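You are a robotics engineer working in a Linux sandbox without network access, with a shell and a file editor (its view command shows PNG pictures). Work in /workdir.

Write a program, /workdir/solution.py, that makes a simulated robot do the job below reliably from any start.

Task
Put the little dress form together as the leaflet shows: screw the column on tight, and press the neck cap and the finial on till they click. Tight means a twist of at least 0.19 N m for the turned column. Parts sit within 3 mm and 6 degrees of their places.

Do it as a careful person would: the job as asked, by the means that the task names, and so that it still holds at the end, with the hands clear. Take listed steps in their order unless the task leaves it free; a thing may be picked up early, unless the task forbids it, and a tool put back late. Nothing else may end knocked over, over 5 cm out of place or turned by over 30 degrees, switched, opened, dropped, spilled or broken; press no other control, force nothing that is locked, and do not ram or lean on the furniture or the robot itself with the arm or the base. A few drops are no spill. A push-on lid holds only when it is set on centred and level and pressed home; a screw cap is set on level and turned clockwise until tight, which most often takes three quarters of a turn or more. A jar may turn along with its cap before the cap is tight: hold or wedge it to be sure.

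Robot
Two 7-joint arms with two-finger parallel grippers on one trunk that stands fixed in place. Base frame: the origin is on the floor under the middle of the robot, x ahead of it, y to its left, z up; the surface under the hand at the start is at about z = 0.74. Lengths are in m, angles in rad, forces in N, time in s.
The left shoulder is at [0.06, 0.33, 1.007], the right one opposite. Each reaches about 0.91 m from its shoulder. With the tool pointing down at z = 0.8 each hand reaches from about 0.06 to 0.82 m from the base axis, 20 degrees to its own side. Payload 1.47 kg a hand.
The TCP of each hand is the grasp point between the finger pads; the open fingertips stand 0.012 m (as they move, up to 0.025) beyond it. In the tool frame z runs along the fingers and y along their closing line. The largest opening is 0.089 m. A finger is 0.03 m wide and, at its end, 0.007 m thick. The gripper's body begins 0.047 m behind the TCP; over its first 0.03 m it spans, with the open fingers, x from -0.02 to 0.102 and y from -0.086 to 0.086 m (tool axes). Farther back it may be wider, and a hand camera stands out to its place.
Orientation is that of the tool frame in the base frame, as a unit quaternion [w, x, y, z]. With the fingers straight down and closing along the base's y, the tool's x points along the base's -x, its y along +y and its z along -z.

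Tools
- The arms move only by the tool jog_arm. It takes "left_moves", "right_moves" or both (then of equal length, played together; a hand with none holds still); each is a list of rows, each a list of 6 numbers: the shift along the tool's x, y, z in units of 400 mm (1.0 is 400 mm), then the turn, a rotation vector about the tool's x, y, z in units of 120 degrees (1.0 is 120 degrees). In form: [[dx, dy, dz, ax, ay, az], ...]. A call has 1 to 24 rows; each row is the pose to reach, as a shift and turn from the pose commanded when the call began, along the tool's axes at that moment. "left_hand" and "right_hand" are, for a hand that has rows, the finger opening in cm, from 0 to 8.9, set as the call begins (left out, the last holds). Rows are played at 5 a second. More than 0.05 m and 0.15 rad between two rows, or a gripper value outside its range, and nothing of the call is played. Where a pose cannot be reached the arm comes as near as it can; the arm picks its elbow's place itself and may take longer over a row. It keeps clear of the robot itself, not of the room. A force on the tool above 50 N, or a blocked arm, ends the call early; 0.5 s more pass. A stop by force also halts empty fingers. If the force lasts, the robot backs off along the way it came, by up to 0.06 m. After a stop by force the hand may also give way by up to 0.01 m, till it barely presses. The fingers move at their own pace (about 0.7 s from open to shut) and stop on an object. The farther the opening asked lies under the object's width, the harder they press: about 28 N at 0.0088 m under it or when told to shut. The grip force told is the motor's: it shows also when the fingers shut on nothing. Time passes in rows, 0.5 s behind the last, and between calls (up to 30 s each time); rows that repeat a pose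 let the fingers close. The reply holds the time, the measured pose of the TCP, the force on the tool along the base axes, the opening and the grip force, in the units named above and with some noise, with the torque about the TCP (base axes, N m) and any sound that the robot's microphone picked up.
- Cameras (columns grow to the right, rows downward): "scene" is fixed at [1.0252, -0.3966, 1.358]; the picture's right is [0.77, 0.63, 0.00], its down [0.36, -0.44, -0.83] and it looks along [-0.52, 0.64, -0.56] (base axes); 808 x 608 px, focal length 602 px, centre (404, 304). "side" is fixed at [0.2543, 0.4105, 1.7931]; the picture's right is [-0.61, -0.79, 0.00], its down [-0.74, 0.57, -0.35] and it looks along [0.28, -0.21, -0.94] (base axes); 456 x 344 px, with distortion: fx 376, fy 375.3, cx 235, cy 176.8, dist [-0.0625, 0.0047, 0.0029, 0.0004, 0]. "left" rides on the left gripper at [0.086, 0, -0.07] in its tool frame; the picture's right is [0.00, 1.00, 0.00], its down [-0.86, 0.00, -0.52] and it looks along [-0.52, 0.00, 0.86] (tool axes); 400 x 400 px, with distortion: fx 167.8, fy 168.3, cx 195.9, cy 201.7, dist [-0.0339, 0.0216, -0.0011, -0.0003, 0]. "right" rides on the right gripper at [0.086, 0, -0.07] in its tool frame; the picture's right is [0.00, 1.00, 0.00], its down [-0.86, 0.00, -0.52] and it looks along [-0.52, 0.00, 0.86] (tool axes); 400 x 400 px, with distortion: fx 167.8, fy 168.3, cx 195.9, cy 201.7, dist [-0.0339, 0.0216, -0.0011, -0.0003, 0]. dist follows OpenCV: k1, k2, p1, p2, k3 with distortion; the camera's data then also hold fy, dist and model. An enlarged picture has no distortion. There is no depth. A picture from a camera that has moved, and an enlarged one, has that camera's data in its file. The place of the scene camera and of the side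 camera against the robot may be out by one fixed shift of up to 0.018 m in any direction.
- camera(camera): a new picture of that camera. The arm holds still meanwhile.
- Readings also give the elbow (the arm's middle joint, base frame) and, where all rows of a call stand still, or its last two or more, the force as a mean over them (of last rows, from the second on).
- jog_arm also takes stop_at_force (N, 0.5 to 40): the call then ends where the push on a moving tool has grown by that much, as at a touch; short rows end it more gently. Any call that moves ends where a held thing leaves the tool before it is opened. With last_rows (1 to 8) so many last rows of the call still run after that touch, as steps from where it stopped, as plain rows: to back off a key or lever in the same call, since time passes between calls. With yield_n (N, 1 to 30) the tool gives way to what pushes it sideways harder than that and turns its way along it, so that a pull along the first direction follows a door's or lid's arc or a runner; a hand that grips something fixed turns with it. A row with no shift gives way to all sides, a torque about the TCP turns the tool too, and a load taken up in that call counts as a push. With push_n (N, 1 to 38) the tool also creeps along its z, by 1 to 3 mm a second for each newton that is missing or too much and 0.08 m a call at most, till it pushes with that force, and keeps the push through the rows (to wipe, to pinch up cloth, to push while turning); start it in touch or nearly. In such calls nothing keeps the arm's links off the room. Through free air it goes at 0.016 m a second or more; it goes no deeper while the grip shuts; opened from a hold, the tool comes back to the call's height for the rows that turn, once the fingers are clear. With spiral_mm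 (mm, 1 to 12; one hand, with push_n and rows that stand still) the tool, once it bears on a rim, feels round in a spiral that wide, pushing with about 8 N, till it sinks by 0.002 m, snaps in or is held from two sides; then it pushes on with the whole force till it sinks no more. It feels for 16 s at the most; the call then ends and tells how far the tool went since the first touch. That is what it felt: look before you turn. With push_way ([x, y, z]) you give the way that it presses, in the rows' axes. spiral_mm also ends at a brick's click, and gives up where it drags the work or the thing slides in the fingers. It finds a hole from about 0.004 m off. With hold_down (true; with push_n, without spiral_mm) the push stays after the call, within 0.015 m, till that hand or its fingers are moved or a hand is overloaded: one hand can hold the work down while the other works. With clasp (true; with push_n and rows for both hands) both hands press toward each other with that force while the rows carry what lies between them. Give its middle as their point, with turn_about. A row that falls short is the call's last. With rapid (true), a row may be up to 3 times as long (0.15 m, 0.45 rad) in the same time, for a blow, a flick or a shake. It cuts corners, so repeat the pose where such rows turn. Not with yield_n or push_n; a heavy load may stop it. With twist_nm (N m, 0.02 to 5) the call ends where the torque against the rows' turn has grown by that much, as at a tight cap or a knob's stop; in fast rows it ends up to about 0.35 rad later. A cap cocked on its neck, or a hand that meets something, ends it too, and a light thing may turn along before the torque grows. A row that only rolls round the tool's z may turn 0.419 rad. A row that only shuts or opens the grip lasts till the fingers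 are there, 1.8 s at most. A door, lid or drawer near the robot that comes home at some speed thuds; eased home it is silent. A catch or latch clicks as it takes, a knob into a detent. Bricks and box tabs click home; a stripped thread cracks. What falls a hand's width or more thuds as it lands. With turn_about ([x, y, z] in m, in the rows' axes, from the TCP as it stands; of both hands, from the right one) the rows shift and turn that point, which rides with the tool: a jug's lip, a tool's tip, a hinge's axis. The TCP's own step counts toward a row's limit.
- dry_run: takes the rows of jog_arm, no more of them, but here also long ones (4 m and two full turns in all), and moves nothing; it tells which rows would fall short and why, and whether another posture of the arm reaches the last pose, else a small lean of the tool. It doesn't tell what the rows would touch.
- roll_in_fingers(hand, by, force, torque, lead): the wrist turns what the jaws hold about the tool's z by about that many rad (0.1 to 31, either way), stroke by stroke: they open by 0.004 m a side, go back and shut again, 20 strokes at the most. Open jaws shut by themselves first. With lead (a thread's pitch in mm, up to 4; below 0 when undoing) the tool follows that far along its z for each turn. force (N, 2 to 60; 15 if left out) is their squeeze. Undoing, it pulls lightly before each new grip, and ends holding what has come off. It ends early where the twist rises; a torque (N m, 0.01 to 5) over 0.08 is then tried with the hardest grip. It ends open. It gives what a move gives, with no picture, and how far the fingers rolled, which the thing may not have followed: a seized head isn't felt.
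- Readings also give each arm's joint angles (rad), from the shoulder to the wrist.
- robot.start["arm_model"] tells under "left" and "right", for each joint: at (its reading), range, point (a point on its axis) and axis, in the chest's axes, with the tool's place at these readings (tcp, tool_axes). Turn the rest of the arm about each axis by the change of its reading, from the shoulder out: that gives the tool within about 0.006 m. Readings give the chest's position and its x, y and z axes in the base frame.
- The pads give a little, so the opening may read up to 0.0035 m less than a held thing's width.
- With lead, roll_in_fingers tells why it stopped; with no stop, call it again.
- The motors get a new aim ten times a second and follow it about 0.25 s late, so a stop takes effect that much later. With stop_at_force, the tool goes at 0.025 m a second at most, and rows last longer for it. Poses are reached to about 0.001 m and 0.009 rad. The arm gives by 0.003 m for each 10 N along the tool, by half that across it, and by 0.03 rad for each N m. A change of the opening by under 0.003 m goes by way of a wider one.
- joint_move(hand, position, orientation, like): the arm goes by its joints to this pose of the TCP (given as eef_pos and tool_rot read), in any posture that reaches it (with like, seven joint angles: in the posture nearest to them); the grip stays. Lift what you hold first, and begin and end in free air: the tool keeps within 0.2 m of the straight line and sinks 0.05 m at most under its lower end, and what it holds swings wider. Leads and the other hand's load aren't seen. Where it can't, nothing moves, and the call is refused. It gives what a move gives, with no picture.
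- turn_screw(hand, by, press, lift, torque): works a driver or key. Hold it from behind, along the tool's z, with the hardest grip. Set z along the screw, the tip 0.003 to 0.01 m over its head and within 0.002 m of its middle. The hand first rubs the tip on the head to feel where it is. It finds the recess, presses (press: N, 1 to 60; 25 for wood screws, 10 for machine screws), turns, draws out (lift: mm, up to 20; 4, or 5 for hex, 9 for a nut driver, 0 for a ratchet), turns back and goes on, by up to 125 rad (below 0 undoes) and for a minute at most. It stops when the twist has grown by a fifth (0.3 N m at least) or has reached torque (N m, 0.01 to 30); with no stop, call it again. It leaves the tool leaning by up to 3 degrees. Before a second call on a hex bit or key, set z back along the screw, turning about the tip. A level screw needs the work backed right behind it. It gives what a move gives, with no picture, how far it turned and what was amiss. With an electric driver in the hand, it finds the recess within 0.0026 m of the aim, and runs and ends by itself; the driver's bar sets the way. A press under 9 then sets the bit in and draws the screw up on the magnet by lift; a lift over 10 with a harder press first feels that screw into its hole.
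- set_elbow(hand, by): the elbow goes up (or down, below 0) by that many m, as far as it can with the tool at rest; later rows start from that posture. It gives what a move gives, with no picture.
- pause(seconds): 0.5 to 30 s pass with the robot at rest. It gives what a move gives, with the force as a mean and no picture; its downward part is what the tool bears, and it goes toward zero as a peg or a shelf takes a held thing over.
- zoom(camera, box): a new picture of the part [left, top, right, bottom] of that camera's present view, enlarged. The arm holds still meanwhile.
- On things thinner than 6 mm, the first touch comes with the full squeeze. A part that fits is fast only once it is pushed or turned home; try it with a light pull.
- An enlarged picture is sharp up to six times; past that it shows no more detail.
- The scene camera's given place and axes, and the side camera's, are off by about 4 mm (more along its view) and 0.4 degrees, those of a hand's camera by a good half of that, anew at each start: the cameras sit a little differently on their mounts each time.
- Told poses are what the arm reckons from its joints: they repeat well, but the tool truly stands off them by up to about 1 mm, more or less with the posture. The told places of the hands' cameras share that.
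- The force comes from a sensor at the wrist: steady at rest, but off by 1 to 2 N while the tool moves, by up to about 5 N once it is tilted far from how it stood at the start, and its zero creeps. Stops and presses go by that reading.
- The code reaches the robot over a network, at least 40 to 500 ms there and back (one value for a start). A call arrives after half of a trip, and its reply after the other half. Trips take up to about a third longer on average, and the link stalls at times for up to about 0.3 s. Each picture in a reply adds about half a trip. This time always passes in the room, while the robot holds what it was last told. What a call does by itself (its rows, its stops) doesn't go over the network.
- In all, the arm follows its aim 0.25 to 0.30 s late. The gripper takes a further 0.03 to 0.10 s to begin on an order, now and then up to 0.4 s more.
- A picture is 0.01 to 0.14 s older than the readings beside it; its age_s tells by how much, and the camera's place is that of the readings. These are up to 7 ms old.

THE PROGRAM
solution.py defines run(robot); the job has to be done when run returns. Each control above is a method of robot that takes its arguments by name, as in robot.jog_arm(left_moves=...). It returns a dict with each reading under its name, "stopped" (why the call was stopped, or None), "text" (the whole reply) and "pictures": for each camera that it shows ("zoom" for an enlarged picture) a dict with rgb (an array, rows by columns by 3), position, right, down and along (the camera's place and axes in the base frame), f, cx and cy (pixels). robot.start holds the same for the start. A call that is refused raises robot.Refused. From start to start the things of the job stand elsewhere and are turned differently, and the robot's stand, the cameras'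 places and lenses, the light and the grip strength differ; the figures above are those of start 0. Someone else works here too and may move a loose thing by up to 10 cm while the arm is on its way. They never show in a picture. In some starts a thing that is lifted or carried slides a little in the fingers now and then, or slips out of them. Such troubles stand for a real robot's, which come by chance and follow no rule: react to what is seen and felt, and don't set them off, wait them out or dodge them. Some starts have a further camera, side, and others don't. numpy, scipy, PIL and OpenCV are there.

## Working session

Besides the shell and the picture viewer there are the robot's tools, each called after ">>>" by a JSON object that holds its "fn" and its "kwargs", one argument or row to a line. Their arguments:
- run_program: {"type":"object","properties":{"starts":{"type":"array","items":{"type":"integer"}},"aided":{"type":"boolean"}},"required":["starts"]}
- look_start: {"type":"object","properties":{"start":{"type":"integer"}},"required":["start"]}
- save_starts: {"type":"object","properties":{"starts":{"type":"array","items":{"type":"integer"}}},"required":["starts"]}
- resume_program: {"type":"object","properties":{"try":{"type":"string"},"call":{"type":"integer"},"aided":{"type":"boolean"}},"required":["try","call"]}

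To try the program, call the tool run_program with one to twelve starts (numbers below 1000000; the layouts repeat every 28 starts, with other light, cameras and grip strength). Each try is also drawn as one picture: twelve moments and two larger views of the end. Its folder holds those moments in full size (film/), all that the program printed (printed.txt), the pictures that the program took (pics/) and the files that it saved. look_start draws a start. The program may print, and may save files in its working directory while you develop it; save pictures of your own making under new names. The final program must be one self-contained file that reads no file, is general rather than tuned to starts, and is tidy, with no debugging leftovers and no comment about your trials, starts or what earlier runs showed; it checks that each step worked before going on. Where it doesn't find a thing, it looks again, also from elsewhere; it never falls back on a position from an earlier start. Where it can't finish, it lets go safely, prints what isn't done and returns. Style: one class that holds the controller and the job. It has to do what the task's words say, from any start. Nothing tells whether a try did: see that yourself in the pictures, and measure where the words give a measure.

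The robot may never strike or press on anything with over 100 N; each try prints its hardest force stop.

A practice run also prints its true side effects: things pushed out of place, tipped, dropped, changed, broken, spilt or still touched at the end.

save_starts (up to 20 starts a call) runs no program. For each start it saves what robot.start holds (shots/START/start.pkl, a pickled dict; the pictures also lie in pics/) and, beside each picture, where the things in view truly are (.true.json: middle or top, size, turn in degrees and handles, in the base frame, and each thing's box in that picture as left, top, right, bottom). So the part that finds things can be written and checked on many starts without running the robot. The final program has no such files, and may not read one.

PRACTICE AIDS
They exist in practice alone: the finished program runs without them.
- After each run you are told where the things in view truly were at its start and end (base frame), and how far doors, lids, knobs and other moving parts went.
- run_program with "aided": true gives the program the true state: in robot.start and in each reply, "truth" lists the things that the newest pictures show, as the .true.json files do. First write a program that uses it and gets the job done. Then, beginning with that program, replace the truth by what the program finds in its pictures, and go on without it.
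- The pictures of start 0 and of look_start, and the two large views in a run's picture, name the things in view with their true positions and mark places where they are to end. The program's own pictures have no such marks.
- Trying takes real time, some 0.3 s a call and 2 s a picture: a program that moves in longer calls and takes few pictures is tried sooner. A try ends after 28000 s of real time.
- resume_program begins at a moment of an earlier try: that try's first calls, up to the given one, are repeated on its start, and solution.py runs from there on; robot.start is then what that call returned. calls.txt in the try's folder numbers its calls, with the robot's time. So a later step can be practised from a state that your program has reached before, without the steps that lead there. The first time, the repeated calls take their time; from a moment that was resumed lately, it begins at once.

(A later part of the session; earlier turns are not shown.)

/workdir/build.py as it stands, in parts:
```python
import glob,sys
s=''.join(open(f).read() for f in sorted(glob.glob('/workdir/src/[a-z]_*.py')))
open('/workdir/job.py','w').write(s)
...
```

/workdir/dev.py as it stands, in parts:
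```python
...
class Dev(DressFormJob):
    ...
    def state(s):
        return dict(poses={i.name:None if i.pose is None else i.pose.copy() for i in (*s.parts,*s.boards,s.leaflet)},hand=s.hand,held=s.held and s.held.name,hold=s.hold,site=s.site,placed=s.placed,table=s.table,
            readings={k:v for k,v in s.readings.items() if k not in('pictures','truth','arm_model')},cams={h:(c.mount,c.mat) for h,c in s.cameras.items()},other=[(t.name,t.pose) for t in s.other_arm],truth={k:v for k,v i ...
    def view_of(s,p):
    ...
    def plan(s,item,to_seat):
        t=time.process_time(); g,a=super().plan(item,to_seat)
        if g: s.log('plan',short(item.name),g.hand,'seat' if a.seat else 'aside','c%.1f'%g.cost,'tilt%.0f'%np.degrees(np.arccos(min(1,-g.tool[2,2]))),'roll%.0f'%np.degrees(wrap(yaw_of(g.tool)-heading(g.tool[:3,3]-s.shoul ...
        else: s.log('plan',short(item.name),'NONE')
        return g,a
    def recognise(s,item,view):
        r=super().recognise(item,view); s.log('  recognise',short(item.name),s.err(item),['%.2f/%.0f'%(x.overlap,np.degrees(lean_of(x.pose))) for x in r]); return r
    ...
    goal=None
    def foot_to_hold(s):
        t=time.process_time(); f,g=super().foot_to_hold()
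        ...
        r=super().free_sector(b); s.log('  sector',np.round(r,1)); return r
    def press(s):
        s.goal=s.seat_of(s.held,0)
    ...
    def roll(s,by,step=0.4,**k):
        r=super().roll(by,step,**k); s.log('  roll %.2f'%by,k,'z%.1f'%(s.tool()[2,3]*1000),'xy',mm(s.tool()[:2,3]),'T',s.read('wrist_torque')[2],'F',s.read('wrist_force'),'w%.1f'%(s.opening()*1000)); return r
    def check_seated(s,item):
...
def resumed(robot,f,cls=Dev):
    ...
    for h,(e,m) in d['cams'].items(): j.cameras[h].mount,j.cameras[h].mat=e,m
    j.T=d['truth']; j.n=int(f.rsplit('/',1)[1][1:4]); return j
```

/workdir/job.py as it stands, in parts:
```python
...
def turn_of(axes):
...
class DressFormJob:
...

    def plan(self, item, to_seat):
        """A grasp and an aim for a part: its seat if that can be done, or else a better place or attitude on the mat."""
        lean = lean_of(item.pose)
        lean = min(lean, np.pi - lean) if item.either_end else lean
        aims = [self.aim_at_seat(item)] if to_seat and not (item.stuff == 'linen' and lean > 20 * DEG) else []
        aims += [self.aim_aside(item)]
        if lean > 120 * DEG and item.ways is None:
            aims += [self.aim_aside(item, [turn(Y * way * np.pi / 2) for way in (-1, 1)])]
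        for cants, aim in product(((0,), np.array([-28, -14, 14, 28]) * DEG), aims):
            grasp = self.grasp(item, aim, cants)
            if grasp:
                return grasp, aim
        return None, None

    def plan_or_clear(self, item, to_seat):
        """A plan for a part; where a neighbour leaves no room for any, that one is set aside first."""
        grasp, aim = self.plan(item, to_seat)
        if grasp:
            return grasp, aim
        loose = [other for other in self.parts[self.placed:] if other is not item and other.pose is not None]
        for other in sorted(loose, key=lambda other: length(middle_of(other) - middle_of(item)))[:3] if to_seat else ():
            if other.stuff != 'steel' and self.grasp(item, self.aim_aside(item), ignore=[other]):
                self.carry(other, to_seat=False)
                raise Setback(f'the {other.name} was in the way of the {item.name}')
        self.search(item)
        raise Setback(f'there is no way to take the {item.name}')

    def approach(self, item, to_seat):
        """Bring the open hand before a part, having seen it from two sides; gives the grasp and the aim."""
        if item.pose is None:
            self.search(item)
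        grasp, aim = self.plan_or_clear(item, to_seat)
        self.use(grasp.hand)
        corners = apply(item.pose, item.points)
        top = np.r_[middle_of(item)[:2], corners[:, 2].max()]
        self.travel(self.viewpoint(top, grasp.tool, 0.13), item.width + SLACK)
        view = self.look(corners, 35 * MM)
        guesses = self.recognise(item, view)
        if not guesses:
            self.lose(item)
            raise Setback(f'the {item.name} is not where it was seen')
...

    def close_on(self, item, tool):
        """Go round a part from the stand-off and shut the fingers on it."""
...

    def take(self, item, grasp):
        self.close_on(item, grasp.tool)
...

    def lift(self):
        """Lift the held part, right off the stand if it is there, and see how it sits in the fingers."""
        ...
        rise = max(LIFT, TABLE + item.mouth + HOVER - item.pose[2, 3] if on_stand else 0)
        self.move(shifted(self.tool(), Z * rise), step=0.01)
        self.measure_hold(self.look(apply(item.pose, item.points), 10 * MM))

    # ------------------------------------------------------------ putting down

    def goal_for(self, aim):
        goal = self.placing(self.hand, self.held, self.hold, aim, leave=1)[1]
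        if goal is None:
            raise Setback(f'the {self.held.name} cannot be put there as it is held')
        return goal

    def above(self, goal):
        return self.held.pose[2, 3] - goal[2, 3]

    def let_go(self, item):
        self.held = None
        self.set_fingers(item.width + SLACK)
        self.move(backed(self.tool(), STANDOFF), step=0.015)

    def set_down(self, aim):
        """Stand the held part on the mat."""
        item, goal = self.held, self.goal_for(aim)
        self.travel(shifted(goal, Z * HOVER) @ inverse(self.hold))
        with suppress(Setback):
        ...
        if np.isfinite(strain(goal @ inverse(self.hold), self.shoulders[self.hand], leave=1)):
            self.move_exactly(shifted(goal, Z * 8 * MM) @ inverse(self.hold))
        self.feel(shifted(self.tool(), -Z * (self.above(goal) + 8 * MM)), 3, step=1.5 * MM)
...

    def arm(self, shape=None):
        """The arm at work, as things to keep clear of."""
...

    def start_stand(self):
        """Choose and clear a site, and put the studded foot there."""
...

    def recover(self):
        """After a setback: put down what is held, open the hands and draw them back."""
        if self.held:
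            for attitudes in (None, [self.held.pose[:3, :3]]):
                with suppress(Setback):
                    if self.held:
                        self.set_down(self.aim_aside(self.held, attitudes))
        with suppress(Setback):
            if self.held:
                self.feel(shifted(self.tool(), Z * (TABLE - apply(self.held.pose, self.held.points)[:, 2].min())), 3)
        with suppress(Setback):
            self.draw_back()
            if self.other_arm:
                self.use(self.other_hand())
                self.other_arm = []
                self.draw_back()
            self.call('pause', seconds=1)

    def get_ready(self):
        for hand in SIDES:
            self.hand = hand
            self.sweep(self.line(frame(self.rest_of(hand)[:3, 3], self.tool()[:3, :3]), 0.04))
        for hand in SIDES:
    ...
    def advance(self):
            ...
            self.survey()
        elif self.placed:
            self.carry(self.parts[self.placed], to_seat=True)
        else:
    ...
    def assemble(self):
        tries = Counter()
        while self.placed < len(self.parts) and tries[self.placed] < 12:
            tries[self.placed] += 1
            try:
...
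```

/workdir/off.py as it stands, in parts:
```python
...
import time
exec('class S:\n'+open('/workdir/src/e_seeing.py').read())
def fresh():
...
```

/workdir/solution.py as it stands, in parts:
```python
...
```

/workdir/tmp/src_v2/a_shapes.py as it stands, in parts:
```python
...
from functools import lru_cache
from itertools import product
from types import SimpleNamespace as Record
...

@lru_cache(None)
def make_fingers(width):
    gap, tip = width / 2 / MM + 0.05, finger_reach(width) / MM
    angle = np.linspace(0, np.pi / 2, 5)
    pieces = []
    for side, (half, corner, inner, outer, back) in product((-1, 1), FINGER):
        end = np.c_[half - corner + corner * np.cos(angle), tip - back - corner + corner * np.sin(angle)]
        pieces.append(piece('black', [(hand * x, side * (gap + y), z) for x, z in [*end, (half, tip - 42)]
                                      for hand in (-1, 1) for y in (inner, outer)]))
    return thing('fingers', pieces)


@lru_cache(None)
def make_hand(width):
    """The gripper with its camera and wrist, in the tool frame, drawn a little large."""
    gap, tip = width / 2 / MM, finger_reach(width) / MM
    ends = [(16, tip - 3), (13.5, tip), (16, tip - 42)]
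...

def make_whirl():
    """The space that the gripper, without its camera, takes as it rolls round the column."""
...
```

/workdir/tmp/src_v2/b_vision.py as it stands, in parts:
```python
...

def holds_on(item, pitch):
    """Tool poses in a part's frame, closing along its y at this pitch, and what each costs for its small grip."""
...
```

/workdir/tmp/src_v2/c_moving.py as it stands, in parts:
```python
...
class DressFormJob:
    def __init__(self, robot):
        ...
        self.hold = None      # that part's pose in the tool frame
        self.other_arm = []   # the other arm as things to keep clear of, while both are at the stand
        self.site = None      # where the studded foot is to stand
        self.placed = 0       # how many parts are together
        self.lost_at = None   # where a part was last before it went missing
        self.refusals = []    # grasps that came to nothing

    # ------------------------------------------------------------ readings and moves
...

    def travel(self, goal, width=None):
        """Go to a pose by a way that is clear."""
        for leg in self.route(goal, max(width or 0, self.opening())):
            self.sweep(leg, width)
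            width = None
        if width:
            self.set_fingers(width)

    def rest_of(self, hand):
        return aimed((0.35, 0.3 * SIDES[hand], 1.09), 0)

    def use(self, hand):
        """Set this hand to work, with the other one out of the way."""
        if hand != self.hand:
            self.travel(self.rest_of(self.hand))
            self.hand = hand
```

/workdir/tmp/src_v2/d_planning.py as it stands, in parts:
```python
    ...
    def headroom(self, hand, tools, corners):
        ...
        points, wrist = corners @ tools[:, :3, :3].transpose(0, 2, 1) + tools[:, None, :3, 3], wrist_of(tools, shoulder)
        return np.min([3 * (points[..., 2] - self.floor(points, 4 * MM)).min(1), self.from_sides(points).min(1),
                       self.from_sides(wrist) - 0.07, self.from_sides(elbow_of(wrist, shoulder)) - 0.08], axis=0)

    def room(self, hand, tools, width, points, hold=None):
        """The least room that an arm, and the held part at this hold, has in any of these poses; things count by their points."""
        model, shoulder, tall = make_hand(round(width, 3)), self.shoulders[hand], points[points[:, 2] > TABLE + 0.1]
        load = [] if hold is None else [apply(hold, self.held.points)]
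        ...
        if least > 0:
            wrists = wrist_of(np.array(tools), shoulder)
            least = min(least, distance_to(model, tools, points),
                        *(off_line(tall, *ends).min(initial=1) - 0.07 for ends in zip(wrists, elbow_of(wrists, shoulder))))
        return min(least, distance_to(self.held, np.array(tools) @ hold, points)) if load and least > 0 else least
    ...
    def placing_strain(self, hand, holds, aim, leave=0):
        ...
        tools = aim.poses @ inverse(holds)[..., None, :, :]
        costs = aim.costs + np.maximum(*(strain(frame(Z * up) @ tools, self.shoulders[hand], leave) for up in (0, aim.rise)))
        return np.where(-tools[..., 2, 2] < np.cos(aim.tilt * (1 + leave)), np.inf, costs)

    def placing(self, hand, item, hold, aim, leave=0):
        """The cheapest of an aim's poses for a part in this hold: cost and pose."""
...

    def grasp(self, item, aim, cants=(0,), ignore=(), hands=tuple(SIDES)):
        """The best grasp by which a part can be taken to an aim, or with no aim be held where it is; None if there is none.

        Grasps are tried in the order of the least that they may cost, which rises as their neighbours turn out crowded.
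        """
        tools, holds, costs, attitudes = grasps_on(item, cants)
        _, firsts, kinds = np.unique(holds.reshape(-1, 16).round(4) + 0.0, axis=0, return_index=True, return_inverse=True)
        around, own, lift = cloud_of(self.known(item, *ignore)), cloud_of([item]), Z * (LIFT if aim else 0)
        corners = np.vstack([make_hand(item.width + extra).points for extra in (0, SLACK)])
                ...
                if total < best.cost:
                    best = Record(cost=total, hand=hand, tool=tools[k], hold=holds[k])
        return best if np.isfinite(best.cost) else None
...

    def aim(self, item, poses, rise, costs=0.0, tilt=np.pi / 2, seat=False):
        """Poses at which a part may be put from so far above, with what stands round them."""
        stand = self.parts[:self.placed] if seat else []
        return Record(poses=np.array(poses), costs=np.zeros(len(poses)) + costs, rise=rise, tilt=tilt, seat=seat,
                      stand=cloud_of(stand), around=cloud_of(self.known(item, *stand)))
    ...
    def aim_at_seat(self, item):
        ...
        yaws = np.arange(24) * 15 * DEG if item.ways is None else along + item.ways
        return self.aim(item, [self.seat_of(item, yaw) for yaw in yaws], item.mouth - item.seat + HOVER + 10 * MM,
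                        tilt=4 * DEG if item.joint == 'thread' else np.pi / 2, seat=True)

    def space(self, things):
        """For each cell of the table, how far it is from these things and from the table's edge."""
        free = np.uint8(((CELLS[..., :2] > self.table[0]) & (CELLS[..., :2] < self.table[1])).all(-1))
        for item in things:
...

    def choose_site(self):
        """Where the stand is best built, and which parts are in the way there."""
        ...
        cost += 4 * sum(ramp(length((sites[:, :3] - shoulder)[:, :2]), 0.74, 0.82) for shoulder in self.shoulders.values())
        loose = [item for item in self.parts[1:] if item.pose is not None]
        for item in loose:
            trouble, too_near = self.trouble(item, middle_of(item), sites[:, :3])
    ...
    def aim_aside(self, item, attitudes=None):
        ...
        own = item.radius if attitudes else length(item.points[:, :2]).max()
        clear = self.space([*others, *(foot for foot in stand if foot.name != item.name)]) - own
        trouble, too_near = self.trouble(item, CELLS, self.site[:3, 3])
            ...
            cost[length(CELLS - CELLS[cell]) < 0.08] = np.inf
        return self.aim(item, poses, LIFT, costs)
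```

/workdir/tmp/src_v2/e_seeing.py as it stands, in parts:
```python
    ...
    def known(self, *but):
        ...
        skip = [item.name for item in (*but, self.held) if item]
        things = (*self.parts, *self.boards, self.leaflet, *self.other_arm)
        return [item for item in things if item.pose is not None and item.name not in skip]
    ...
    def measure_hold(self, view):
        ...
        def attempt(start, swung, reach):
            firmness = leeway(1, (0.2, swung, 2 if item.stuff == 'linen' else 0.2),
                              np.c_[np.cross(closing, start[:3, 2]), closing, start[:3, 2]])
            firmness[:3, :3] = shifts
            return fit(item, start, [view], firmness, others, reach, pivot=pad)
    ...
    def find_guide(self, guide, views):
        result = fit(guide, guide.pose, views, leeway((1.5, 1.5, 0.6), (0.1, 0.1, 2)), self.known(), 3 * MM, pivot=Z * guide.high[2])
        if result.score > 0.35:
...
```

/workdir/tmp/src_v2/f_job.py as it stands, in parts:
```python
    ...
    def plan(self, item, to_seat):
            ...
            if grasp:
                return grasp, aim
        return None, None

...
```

```bash
cd /workdir && cat > ed.py <<'EOF'
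def sub(f,a,b,n=1):
    s=open(f).read(); assert s.count(a)==n,(f,a,s.count(a)); open(f,'w').write(s.replace(a,b))
def between(f,a,b,new):
    s=open(f).read(); i=s.index(a); k=s.index(b,i) if b else len(s); open(f,'w').write(s[:i]+new+s[k:])
A,B,C,D,E,F=['/workdir/src/'+n for n in('a_shapes.py','b_vision.py','c_moving.py','d_planning.py','e_seeing.py','f_job.py')]
EOF
cat > tmp/e1.py <<'EOF'
from ed import *
sub(A,'from itertools import product','from itertools import permutations, product')
between(A,'def make_whirl():',None,'''@lru_cache(None)
def make_body(width):
    """The gripper as a thing to keep clear of; with no width, the space that it takes as it rolls, without its camera."""
    whirl = thing('hand', [lathe('white', (52, -290), (70, -150), (72, -36), (36, 25))])
    return skinned(posed(make_hand(width), None) if width else whirl)


@lru_cache(None)
def make_forearm():
    ball = unit(np.array([way for way in product((-1.0, 0, 1), repeat=3) if any(way)])) * 60
    return skinned(thing('forearm', [piece('white', [ball, ball + 351 * Z])]))


def make_arm(tool, width, wrist, elbow):
    return [posed(make_body(width), tool), posed(make_forearm(), frame(wrist, turn(swing(Z, elbow - wrist))))]
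''')
between(B,'def holds_on(item, pitch):',None,'''# The frame in which a foot that lies on its side is gripped, and its grips there.
SIDEWAYS = frame(13 * MM * Z, turn(X * np.pi / 2))
SIDE_GRIPS = [grip(-8, 8, out) for out in (-32, 32)]


def holds_on(item, pitch, sideways):
    """Tool poses in a grip's frame, closing along its y at this pitch, and what each costs for its small grip."""
    if (pitch, sideways) not in item.holds:
        grips, cloud = (SIDE_GRIPS, apply(inverse(SIDEWAYS), item.cloud)) if sideways else (item.grips, item.cloud)
        axes, tip, tools, costs = turn(Y * pitch) @ np.diag([-1, 1, -1]), finger_reach(item.width), [], []
        for line, aside, depth in product(grips, (0, -5, 5, -10, 10), (-4, -1, 1, 2.5, 4, 6, 8, 11, 15, 20)):
            middle = line.mean(0)
            tool = frame(middle - axes @ (aside * MM, 0, tip - depth * MM), axes)
            x, _, z = ((line - tool[:3, 3]) @ axes).T
            inside = np.minimum(14.8 * MM - abs(x), tip - 1.1 * MM - z)
            pad = ramp(inside, 0, 1.5 * MM).mean() * length(line[-1] - line[0])
            if pad > 3 * MM and distance_to(make_hand(item.width + 5 * MM), [tool], cloud) > 1.2 * MM:
                lever = abs(middle[0]) / 0.1 + 0.3 * (middle[0] * axes[0, 0] > 0)
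                tools.append(tool)
                costs.append(8 * MM / pad + abs(aside) / 25 + abs(depth) / 80 + lever)
        item.holds[pitch, sideways] = np.reshape(tools, (-1, 4, 4)), np.array(costs)
    return item.holds[pitch, sideways]


def is_foot(item):
    return item.name.endswith('foot')


def grasps_on(item, cants):
    """All grasps from above: tool pose, hold, cost, and a number for the tool's attitude.

    Cant is a tilt across the pads that the part gives way to.
    """
    poses = [item.pose, item.pose @ turned(frame(), X * np.pi, item.centre)][:1 + item.either_end]
    spins = (0, np.pi) if is_foot(item) else heading(item.pose[2]) + np.arange(24) * 15 * DEG
    found = [(np.empty((0, 4, 4)), np.empty((0, 4, 4)), [], [])]
    for pose, spin, sideways in product(poses, spins, range(1 + is_foot(item))):
        base = spun(pose @ SIDEWAYS if sideways else pose, spin)
        own = frame() if item.ways is None else inverse(pose) @ base
        for pitch, cant in product(np.arange(-180, 180, 7.5) * DEG, cants):
            if base[2, :3] @ (np.sin(pitch) * np.cos(cant), -np.sin(cant), np.cos(pitch) * np.cos(cant)) > 0.48:
                holds, costs = holds_on(item, pitch, sideways)
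                axis = base[:3, :3] @ (np.cos(pitch), 0, -np.sin(pitch))
                tools = turned(base, axis * cant, apply(pose, item.grips[0].mean(0) * Z)) @ holds
                costs = costs + 3 * abs(cant) + 2 * tools[:, 2, 1] ** 2
                found.append((tools, inverse(own @ holds), costs, np.full(len(costs), len(found))))
    return map(np.concatenate, zip(*found))


def cheapest(grasps):
    return min(filter(None, grasps), key=lambda grasp: grasp.cost, default=None)
''')
sub(C,"        self.other_arm = []   # the other arm as things to keep clear of, while both are at the stand\n","")
sub(C,"        self.placed = 0       # how many parts are together\n","        self.placed = 0       # how many parts are together\n        self.tight = False    # whether the column has been screwed tight\n        self.reserved = []    # room that nothing is to be set down in\n")
between(C,'    def travel(self, goal, width=None):',None,'''    def travel(self, goal, width=None):
        """Go to a pose by a way that is clear; a held part may have slid, so it comes down the last of it by feel."""
        legs = self.route(goal, max(width or 0, self.opening()))
        for leg in legs:
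            gently = self.held and leg is legs[-1] and self.tool()[2, 3] > goal[2, 3] + 8 * MM
            self.sweep(leg[:-1] if gently else leg, width)
            width = None
            if gently and self.feel(goal, 6, step=5 * MM):
                self.move(shifted(self.tool(), Z * 8 * MM))
        if width:
            self.set_fingers(width)

    def rest_of(self, hand):
        return aimed((0.35, 0.3 * SIDES[hand], 1.09), 0)

    def resting(self, hand):
        return length((self.tool(hand) - self.rest_of(hand))[:3, 3]) < 0.02

    def park(self):
        self.travel(self.rest_of(self.hand))

    def use(self, hand):
        """Set this hand to work, with the other one out of the way."""
        if hand != self.hand:
            self.park()
            self.hand = hand

    @contextmanager
    def other_hand_at_work(self):
        """The hand at work stays as it is, with what it holds, while the other one does something."""
        held, self.held, self.hand = self.held, None, self.other_hand()
        try:
            yield
        finally:
            self.held, self.hand = held, self.other_hand()

    def other_arm(self):
        """The other arm as things to keep clear of, unless it is at rest."""
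        hand = self.other_hand()
        if self.resting(hand):
            return []
        tool, width = self.tool(hand), max(round(float(self.read('grip_width', hand)), 2), 0.01)
        return make_arm(tool, width, wrist_of(tool, self.shoulders[hand]), self.read('elbow', hand))
''')
sub(D,"model, shoulder, tall = make_hand(round(width, 3)), self.shoulders[hand], points[points[:, 2] > TABLE + 0.1]","model, shoulder = make_hand(round(width, 3)), self.shoulders[hand]")
sub(D,"            wrists = wrist_of(np.array(tools), shoulder)\n","            wrists = wrist_of(np.array(tools), shoulder)\n            tall = points[points[:, 2] > wrists[:, 2].min() - 0.1]\n")
sub(D,"self.from_sides(points).min(1),\n                       self.from_sides(wrist) - 0.07, self.from_sides(elbow_of(wrist, shoulder)) - 0.08], axis=0)","wrist[:, 2] - TABLE - 0.08,\n                       self.from_sides(points).min(1), self.from_sides(wrist) - 0.07,\n                       self.from_sides(elbow_of(wrist, shoulder)) - 0.08], axis=0)")
sub(D,"def grasp(self, item, aim, cants=(0,), ignore=(), hands=tuple(SIDES)):","def grasp(self, item, aim, cants=(0,), hands=tuple(SIDES), things=None):")
sub(D,"        Grasps are tried in the order of the least that they may cost, which rises as their neighbours turn out crowded.\n","        It keeps clear of the given things, or else of all that are known. Grasps are tried in the order of the least\n        that they may cost, which rises as their neighbours turn out crowded.\n")
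sub(D,"cloud_of(self.known(item, *ignore))","cloud_of(things or self.known(item))")
sub(D,"Record(cost=total, hand=hand,","Record(cost=total, item=item, aim=aim, hand=hand,")
sub(D,"def aim(self, item, poses, rise, costs=0.0, tilt=np.pi / 2, seat=False):","def aim(self, kind, item, poses, rise, costs=0.0):")
sub(D,"stand = self.parts[:self.placed] if seat else []","stand = self.parts[:self.placed] if kind == 'seat' else []")
sub(D,"Record(poses=np.array(poses), costs=np.zeros(len(poses)) + costs, rise=rise, tilt=tilt, seat=seat,","Record(kind=kind, poses=np.array(poses), costs=np.zeros(len(poses)) + costs, rise=rise,")
between(D,"        return self.aim(item, [self.seat_of","    def space(","        return self.aim('seat', item, [self.seat_of(item, yaw) for yaw in yaws], item.mouth - item.seat + HOVER + 10 * MM)\n\n")
between(D,"        costs = aim.costs + np.maximum(*(strain(frame(Z * up)","    def placing(","        return aim.costs + np.maximum(*(strain(frame(Z * up) @ tools, self.shoulders[hand], leave) for up in (0, aim.rise)))\n\n")
sub(D,"        loose = [item for item in self.parts[1:] if item.pose is not None]\n","        cost += 2 * ramp(self.lane_widths(sites[:, :3], ways), 70 * MM, 40 * MM)\n        loose = [item for item in self.parts[1:] if item.pose is not None]\n")
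sub(D,"    def choose_site(self):",'''    def lane_widths(self, sites, ways):
        """For each site, the most room to either side that a hand has as it reaches for a foot; the feet point these ways."""
        posts = [posed(post, board.pose) for board in self.boards for post in board.pieces[1:]]
        space = self.space([item for item in (*self.parts[4:], *posts, self.leaflet) if item.pose is not None], edges=False)
        outward = np.stack([np.cos(ways), np.sin(ways), 0 * ways], -1)
        widths = np.min([space[cell_of(sites[:, None] + outward * out)] for out in (0.12, 0.16, 0.2, 0.24)], axis=0)
        wrists = sites[:, None] + outward * 0.27
        usable = [(length(wrists - self.shoulders[hand]) < 0.62) & (outward[..., 1] * side > 0.3) for hand, side in SIDES.items()]
        return (widths * np.any(usable, axis=0)).max(1)

    def choose_site(self):''')
sub(D,"    def space(self, things):","    def space(self, things, edges=True):")
sub(D,"and from the table's edge.","and from the table's edges.")
sub(D,"(CELLS[..., :2] < self.table[1])).all(-1))","(CELLS[..., :2] < self.table[1])).all(-1) | (not edges))")
sub(D,"self.space([*others, *(foot","self.space([*others, *self.reserved, *(foot")
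sub(D,"        return self.aim(item, poses, LIFT, costs)\n",'''        return self.aim('mat', item, poses, LIFT, costs)

    def aim_in_air(self, foot, hand):
        """Poses, half way through a quarter turn about its length, in which this hand can hold out a foot to the other."""
        points, poses, costs = cloud_of(self.known(foot)), [], []
        rolls = (135, -135) if lean_of(foot.pose) > 135 * DEG else (45, -45)
        for x, y, yaw, roll in product((0.48, 0.55, 0.62), (-0.1, 0, 0.1), (0, 20, -20, 180, 160, 200), rolls):
            axes = turn(Z * yaw * DEG) @ turn(X * roll * DEG)
            if axes @ foot.pose[2, :3] @ unit(Z + Y * SIDES[hand]) > 0.85:
                height = points[length(points[:, :2] - (x, y)) < 0.2, 2].max(initial=TABLE) + 0.06
                poses.append(frame((x, y, height), axes))
                costs.append(8 * (height - TABLE) + 3 * abs(y) + 4 * abs(x - 0.5) + 2 * ramp(x - self.table[0, 0], 0.12, 0.05))
        return self.aim('air', foot, poses, 0, costs) if poses else None
''')
sub(E,"*self.other_arm)","*self.other_arm())")
between(E,"            firmness = leeway(1, (0.2, swung, 2 if","            firmness[:3, :3] = shifts","""            spin, axis = (2, start[:3, 2]) if item.stuff == 'linen' else (0.2, tool[:3, 2])
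            firmness = leeway(1, (0.2, swung, spin), np.c_[np.cross(closing, axis), closing, axis])
""")
sub(E,"        result = fit(guide, guide.pose, views, leeway((1.5, 1.5, 0.6), (0.1, 0.1, 2)),","        spread = (1.5, 1.5, 0.6 if self.tight or not guide.joint else 2)\n        result = fit(guide, guide.pose, views, leeway(spread, (0.1, 0.1, 2)),")
sub('dev.py',"other=[(t.name,t.pose) for t in s.other_arm],","tight=s.tight,")
sub('dev.py',"g,a=super().plan(item,to_seat)","g=super().plan(item,to_seat)")
sub('dev.py',"'seat' if a.seat else 'aside'","g.aim.kind")
sub('dev.py',"        return g,a\n","        return g\n")
between('dev.py','    def foot_to_hold(s):','    def press(s):','''    def steadying_grasp(s,*a,**k):
        t=time.process_time(); g=super().steadying_grasp(*a,**k)
        s.log('  holder',*((g.item.name,g.hand,'c%.1f'%g.cost,'tilt%.0f'%np.degrees(np.arccos(min(1,-g.tool[2,2]))),'camz%.2f'%g.tool[2,0],'tip',mm(apply(inverse(g.hold),Z*finger_reach(0.018)))) if g else ['NONE']),'cpu%.0f'%(time.process_time()-t)); return g
    def free_sector(s):
        r=super().free_sector(); s.log('  sector',np.round(r,1)); return r
''')
sub('dev.py',"    j.T=d['truth']; j.n=","    j.tight=d.get('tight',j.placed>4); j.T=d['truth']; j.n=")
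sub('dev.py',"'w%.1f'%(s.opening()*1000)); return r","'w%.1f'%(s.opening()*1000),'oF',s.read('wrist_force',s.other_hand())); return r")
EOF
PYTHONPATH=. python tmp/e1.py
```

```text
(no output)
```

```bash
cd /workdir && cat > tmp/e2.py <<'EOF'
from ed import *
between(F,'    def plan(self, item, to_seat):','    def close_on(','''    def plan(self, item, to_seat):
        """A grasp that takes a part to its seat if that can be done, or else to a better place or attitude; or None."""
        lean = lean_of(item.pose)
        lean = min(lean, np.pi - lean) if item.either_end else lean
        if is_foot(item) and (abs(item.pose[2, 1]) > 0.7 or lean > 135 * DEG):
            aims = {hand: self.aim_in_air(item, hand) for hand in SIDES}
            return cheapest(self.grasp(item, aim, hands=[hand]) for hand, aim in aims.items() if aim)
        aims = [self.aim_at_seat(item)] if to_seat and not (item.stuff == 'linen' and lean > 20 * DEG) else []
        aims += [self.aim_aside(item)]
        if lean > 120 * DEG and item.ways is None:
            aims += [self.aim_aside(item, [turn(Y * way * np.pi / 2) for way in (-1, 1)])]
        grasps = (self.grasp(item, aim, cants) for cants, aim in product(((0,), np.array([-28, -14, 14, 28]) * DEG), aims))
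        return next(filter(None, grasps), None)

    def neighbours(self, item):
        """The loose parts nearest to a part, which could be set aside."""
        loose = [other for other in self.parts[self.placed:] if other is not item and other.pose is not None]
        return sorted((other for other in loose if other.stuff != 'steel'),
                      key=lambda other: length(middle_of(other) - middle_of(item)))[:4]

    def plan_or_clear(self, item, to_seat):
        """A plan for a part; where a neighbour leaves no room for any, that one is set aside first."""
        grasp = self.plan(item, to_seat)
        if grasp:
            return grasp
        for other in () if self.reserved else self.neighbours(item):
            pose, other.pose = other.pose, None
            grasp, other.pose = self.plan(item, False), pose
            if grasp:
                self.make_way(other, grasp)
        self.search(item)
        raise Setback(f'there is no way to take the {item.name}')

    def make_way(self, other, grasp):
        """Set aside a part that is in the way of a grasp; the step then begins anew."""
        self.reserved = [posed(make_hand(grasp.item.width + SLACK), grasp.tool)]
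        try:
            self.carry(other, to_seat=False)
        finally:
            self.reserved = []
        raise Setback(f'the {other.name} was in the way of the {grasp.item.name}')

    def approach(self, item, to_seat):
        """Bring the open hand before a part, having seen it from two sides; gives the grasp, or None if plans have changed."""
        if item.pose is None:
            self.search(item)
        grasp = self.plan_or_clear(item, to_seat)
        self.use(grasp.hand)
        corners = apply(item.pose, item.points)
        top = np.r_[middle_of(item)[:2], corners[:, 2].max()]
        self.travel(self.viewpoint(top, grasp.tool, 0.13), item.width + SLACK)
        view = self.look(corners, 35 * MM)
        guesses = self.recognise(item, view)
        if not guesses:
            self.lose(item)
            raise Setback(f'the {item.name} is not where it was seen')
        self.touch_up(view, but=item)
        grasp = self.plan_or_clear(item, to_seat)
        if grasp.hand != self.hand:
            return None
        self.travel(backed(grasp.tool, STANDOFF))
        before = item.pose
        if not self.confirm(item, guesses, [view, self.look(apply(item.pose, item.points), 8 * MM)]):
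            return None
        grasp.tool = item.pose @ inverse(before) @ grasp.tool
        return grasp

''')
between(F,'    def take(self, item, grasp):','    def lift(self):','''    def take(self, grasp):
        self.close_on(grasp.item, grasp.tool)
        miss = inverse(self.tool()) @ grasp.tool
        self.held, self.hold = grasp.item, frame(miss[:3, 3] * (1, 0, 1), turn(turn_of(miss) * Y)) @ grasp.hold
        self.held.pose = self.tool() @ self.hold

    def check_hold(self):
        self.measure_hold(self.look(apply(self.held.pose, self.held.points), 10 * MM))

''')
between(F,"        self.move(shifted(self.tool(), Z * rise), step=0.01)\n","    # ------------------------------------------------------------ putting down",'''        self.move(shifted(self.tool(), Z * rise), step=0.01)
        self.check_hold()

    def hand_over(self, aim):
        """Pass the held foot to the other hand, which gives it the rest of a quarter turn; gives that hand's aim."""
        foot, goal = self.held, self.goal_for(aim)
        self.travel(goal @ inverse(self.hold))
        self.check_hold()
        onward = self.aim_aside(foot, None if goal[2, 2] > 0 else [turn(X * way * np.pi / 2) for way in (-1, 1)])
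        with self.other_hand_at_work():
            grasp = self.grasp(foot, onward, hands=[self.hand])
            if not grasp:
                raise Setback(f'the {self.hand} hand cannot take the {foot.name} over')
            self.travel(backed(grasp.tool, STANDOFF), foot.width + SLACK)
            self.take(grasp)
        with suppress(Setback):
            self.let_go(foot)
            self.park()
        self.hand, self.held = grasp.hand, foot
        self.check_hold()
        return onward

''')
sub(F,"            self.measure_hold(self.look(apply(item.pose, item.points), 10 * MM))\n        if np.isfinite","            self.check_hold()\n        if np.isfinite")
sub(F,"self.move_exactly(shifted(goal, Z * 8 * MM) @ inverse(self.hold))","self.move_exactly(shifted(goal, Z * HOVER) @ inverse(self.hold))")
between(F,'    def arm(self, shape=None):','    def start_stand(self):','''    def round_column(self, hand, angle=0):
        """A hand's pose, upright round the column, at an angle from the middle of its roll."""
        place = apply(self.parts[3].pose, Z * (22 * MM + finger_reach(self.parts[3].width)))
        return aimed(place, heading(place - self.shoulders[hand]) - angle)

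    def steadying_grasp(self, hands=tuple(SIDES), without=()):
        """The best grasp on a foot that leaves the other hand room to turn the column; None if there is none."""
        grasps = []
        for turner, holder in permutations(SIDES):
            tool, shoulder = self.round_column(turner), self.shoulders[turner]
            if holder in hands and np.isfinite(strain(backed(tool, STANDOFF), shoulder)):
                wrist = wrist_of(tool, shoulder)
                arm = make_arm(tool, None, wrist, elbow_of(wrist, shoulder))
                grasps += [self.grasp(foot, None, hands=[holder], things=self.known(foot, *without) + arm)
                           for foot in self.parts[:2]]
        return cheapest(grasps)

    def hold_stand(self):
        """Take hold of a foot, if there is room for that or can be made; tells whether it is held."""
        column, grasp = self.parts[3], self.steadying_grasp()
        if not grasp:
            for other in self.neighbours(column):
                if grasp := self.steadying_grasp(without=[other]):
                    self.make_way(other, grasp)
            return False
        self.use(grasp.hand)
        self.find_stand(column, grasp.tool)
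        grasp = self.steadying_grasp([self.hand])
        if not grasp:
            raise Setback('the stand has turned')
        self.travel(backed(grasp.tool, STANDOFF), grasp.item.width + SLACK)
        self.close_on(grasp.item, grasp.tool)
        return True

    def free_sector(self):
        """The widest range of angles through which the hand may roll round the column, and one at which it can come and go."""
        points, width = cloud_of(self.known(*self.parts[:self.placed])), self.parts[3].width + SLACK
        angles = np.arange(-24, 25) * 0.1
        free = [self.room(self.hand, [self.round_column(self.hand, angle)], width, points) > 7 * MM for angle in angles]
        first, end = max(np.flatnonzero(np.diff(np.r_[0, free, 0])).reshape(-1, 2), key=np.ptp, default=(0, 0))
        if end - first < 6:
            raise Setback('there is no room to turn the column')
        rooms = [self.room(self.hand, [backed(self.round_column(self.hand, angle), by) for by in (0, 0.03, 0.06, 0.09)], width, points)
                 for angle in angles[first:end]]
        return angles[first], angles[end - 1], angles[first + np.argmax(rooms - 3 * MM * abs(angles[first:end]))]

    def stroke(self, end, snug, push):
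        """Turn the column on, till the hand has this yaw at most, in small steps once it is snug; gives the twist reached."""
        zero, best, steps = self.read('wrist_torque')[2], 0, 6 * snug
        while (left := self.stance()[5] - end) > 0.04 and best < TIGHT and steps < 25:
            if steps:
                self.roll(0.04, 0.03, **push)
                twist = abs(self.read('wrist_torque')[2] - zero)
                best, steps = max(best, twist), steps + (1 if twist > 0.07 else -1)
            else:
                steps = 6 * bool(self.roll(min(left, 1.8), 0.08, twist_nm=0.08, **push))
        if push:
            self.roll(0, push_n=1)
        return best

    def turn_tight(self, push):
        """Go round the column and turn it, stroke by stroke, till the twist is enough."""
        column, (back, on, start) = self.parts[3], self.free_sector()
        above = self.find_stand(column, self.round_column(self.hand, start))
        self.travel(backed(self.round_column(self.hand, start), STANDOFF), column.width + SLACK)
        self.find_guide(column, [above, self.look(apply(column.pose, column.points), 8 * MM)])
        self.close_on(column, self.round_column(self.hand, start))
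        middle, run, stalls = self.stance()[5] + start, 0, 0
        while (twist := self.stroke(middle - on, stalls > 0, push)) < (0.21 if stalls > 1 else TIGHT):
            run, stalls = run + on - back, stalls + (twist > 0.07)
            if run > 50 or stalls > 6:
                raise Setback('the column does not get tight')
            self.set_fingers(column.width + 10 * MM)
            self.roll(self.stance()[5] - middle + back)
            self.set_fingers(0)
        self.tight, column.pose = True, self.seat_of(column, 0)
        self.set_fingers(column.width + SLACK)
        self.roll(self.stance()[5] - middle + start)
        self.move(backed(self.tool(), STANDOFF), step=0.015)

    def screw(self):
        """Screw the column tight while the other hand holds a foot or, failing that, while pressing the stand down."""
        if self.hold_stand():
            with self.other_hand_at_work():
                self.turn_tight({})
                self.park()
            self.let_go(self.parts[0])
        else:
            self.use(min(SIDES, key=lambda hand: length(self.shoulders[hand] - self.site[:3, 3])))
            self.turn_tight({'push_n': 22})

    def finish(self):
        """Let go of the part that has been lowered onto the stand, once it has clicked if it should."""
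        item, seat = self.held, self.seat_of(self.held, heading(self.held.pose[:3, 0]))
        rest = shifted(seat, Z * self.above(seat)) if item.joint == 'thread' else seat
        try:
            if item.joint == 'snap':
                self.press()
        finally:
            self.held, item.pose = None, rest
        self.placed += bool(item.joint)
        self.let_go(item)
        if not item.joint:
            self.check_seated(item)
            self.placed += 1

    # ------------------------------------------------------------ the whole

    def carry(self, item, to_seat):
        """Take a part one stage on: to its seat, or to a place on the mat."""
        grasp = self.approach(item, to_seat)
        if not grasp:
            return
        if self.sits(item):
            if item.joint != 'snap':
                self.placed += 1
                return
            self.heard = ''
            self.take(grasp)
            return self.finish()
        self.take(grasp)
        self.lift()
        if grasp.aim.kind != 'seat':
            self.set_down(self.hand_over(grasp.aim) if grasp.aim.kind == 'air' else grasp.aim)
        elif item.guide is None:
            self.set_down(grasp.aim)
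            self.check_seated(item)
            self.placed += 1
        else:
            self.put_on()
            self.finish()

''')
between(F,'    def recover(self):','    def get_ready(self):','''    def recover(self):
        """After a setback: put down what is held, open the hands and draw them back."""
        both = not self.resting(self.other_hand())
        if both:
            with self.other_hand_at_work(), suppress(Setback):
                self.draw_back()
        for attitudes in (None, [self.held.pose[:3, :3]]) if self.held else ():
            with suppress(Setback):
                if self.held:
                    self.set_down(self.aim_aside(self.held, attitudes))
        with suppress(Setback):
            if self.held:
                self.feel(shifted(self.tool(), Z * (TABLE - apply(self.held.pose, self.held.points)[:, 2].min())), 3)
        with suppress(Setback):
            self.draw_back()
            self.call('pause', seconds=1)
        for hand in 2 * self.hands() if both else ():
            self.hand = hand
            with suppress(Setback):
                self.park()

''')
sub(F,"            self.hand = hand\n            self.travel(self.rest_of(hand))\n","            self.hand = hand\n            self.park()\n")
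sub(F,"        elif self.placed:\n            self.carry(","        elif self.placed == 4 and not self.tight:\n            self.screw()\n        elif self.placed:\n            self.carry(")
sub(F,"            self.travel(self.rest_of(self.hand))\n        left = [item.name","            self.park()\n        left = ['screwing the column tight'] * (not self.tight) + [item.name")
sub(F,"tries[self.placed] < 12:\n            tries[self.placed] += 1","tries[self.placed, self.tight] < 14:\n            tries[self.placed, self.tight] += 1")
EOF
PYTHONPATH=. python tmp/e2.py && export OMP_NUM_THREADS=1 OPENBLAS_NUM_THREADS=1 && python build.py && (python plan0.py 0 1 2 3 4 5 6 > tmp/p1.txt 2>&1 &  python plan0.py 7 8 9 10 11 12 13 > tmp/p2.txt 2>&1; wait; cat tmp/p1.txt tmp/p2.txt | sed 's/ [0-9]*s |/ |/g' | cut -c1-330)
```

```text
0 near 0.35 site [0.64  0.124] 60  aside [] 0.5s
   foot c1.4 | foot c1.1 | rose c4.6 | HOLD NONE ['linen torso'] | colu c0.5 | pole c0.5 | slee c0.7 | tors c1.4 | cap c2.4 | fini c1.3 0s
1 near 0.35 site [0.464 0.148] 15  aside [] 0.4s
   foot c1.1 | foot c1.3 | rose c3.0 | HOLD r c4.1 t60 r-39 tip-56,17 cz0.9 | colu c0.5 | pole c0.7 | slee c0.7 | tors c1.5 | cap c1.6 | fini c1.3 0s
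2 near 0.41 site [ 0.528 -0.028] 15  aside [] 0.4s
   foot c1.5 | foot c1.2 | rose c3.2 | HOLD l c4.1 t60 r-43 tip56,17 cz0.9 | colu c0.9 | pole c0.5 | slee c1.7 | tors c1.4 | cap c1.1 | fini c1.3 0s
3 near 0.35 site [ 0.48  -0.028] 15  aside [] 0.5s
   foot c1.2 | foot c1.4 | rose c3.5 | HOLD l c4.1 t60 r-40 tip-56,17 cz0.9 | colu c0.5 | pole c0.5 | slee c0.7 | tors c1.2 | cap c1.6 | fini c1.0 0s
4 near 0.41 site [0.504 0.02 ] 45  aside [] 0.4s
   foot c1.3 | foot c1.2 | rose c5.2 | HOLD l c4.1 t60 r-12 tip-56,17 cz0.9 | colu c0.5 | pole c0.5 | slee c0.7 | tors c1.1 | cap c1.1 | fini c1.0 0s
5 near 0.41 site [0.576 0.02 ] 15  aside ['linen torso'] 0.4s
   [aside torso r c3.4 t8 r-6 tip1,137 -> [ 0.66 -0.37]] | foot c2.3 | foot c1.3 | rose c3.0 | HOLD l c4.1 t60 r-50 tip-56,17 cz0.9 | colu c0.5 | pole c0.5 | slee c0.7 | tors c1.3 | cap c1.3 | fini c1.2 0s
6 near 0.46 site [ 0.584 -0.052] 45  aside ['cross foot'] 0.3s
   [aside foot l c2.9 t0 r-134 tip-30,6 -> [0.6 0.4]] | foot c1.4 | foot c1.2 | rose c3.0 | HOLD l c5.3 t60 r-10 tip-49,14 cz0.9 | colu c0.6 | pole c0.5 | slee c1.6 | tors c1.0 | cap c1.5 | fini c1.0 0s
7 near 0.41 site [0.504 0.044] 45  aside ['linen torso'] 0.5s
   [aside torso r c2.6 t0 r9 tip-0,136 -> [ 0.53 -0.37]] | foot c1.6 | foot c1.3 | rose c3.3 | HOLD l c4.2 t60 r86 tip-56,17 cz0.9 | colu c0.8 | pole c0.5 | slee c0.7 | tors c1.1 | cap c1.5 | fini c1.0 0s
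8 near 0.41 site [ 0.562 -0.095] 137 keep aside [] 0.3s
   foot c1.0 | foot c1.3 | rose c3.2 | HOLD r c4.4 t60 r-76 tip56,17 cz0.9 | colu c1.0 | pole c0.5 | slee c0.9 | tors c4.9 | cap c1.7 | fini c1.0 0s
9 near 0.35 site [ 0.448 -0.116] 45  aside [] 0.4s
   foot c1.2 | foot c1.1 | rose c3.0 | HOLD l c4.2 t60 r-94 tip56,17 cz0.9 | colu c0.8 | pole c0.5 | slee c1.1 | tors c1.5 | cap c1.4 | fini c1.0 0s
10 near 0.35 site [ 0.56  -0.068] 60  aside [] 0.5s
   foot c1.1 | foot c2.0 | rose c3.0 | HOLD l c4.2 t60 r10 tip56,17 cz0.9 | colu c4.1 | pole c0.5 | slee c1.1 | tors c1.1 | cap c1.1 | fini c1.0 0s
11 near 0.35 site [0.464 0.06 ] 15  aside [] 0.5s
   foot c1.1 | foot c1.1 | rose c3.0 | HOLD l c4.1 t60 r-48 tip-56,17 cz0.9 | colu c0.5 | pole c0.5 | slee c0.7 | tors c1.1 | cap c1.1 | fini c1.0 0s
12 near 0.46 site [ 0.584 -0.052] 15  aside [] 0.3s
   foot c1.1 | foot c2.7 | rose c3.3 | HOLD r c4.1 t60 r-15 tip-56,17 cz0.9 | colu c0.8 | pole c0.7 | slee c0.7 | tors c1.2 | cap c1.9 | fini c1.6 0s
13 near 0.41 site [0.504 0.028] 45  aside [] 0.3s
   foot c1.1 | foot c1.2 | rose c3.2 | HOLD l c4.0 t60 r-13 tip-56,17 cz0.9 | colu c0.5 | pole c0.5 | slee c0.7 | tors c1.2 | cap c1.6 | fini c1.0 0s
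```

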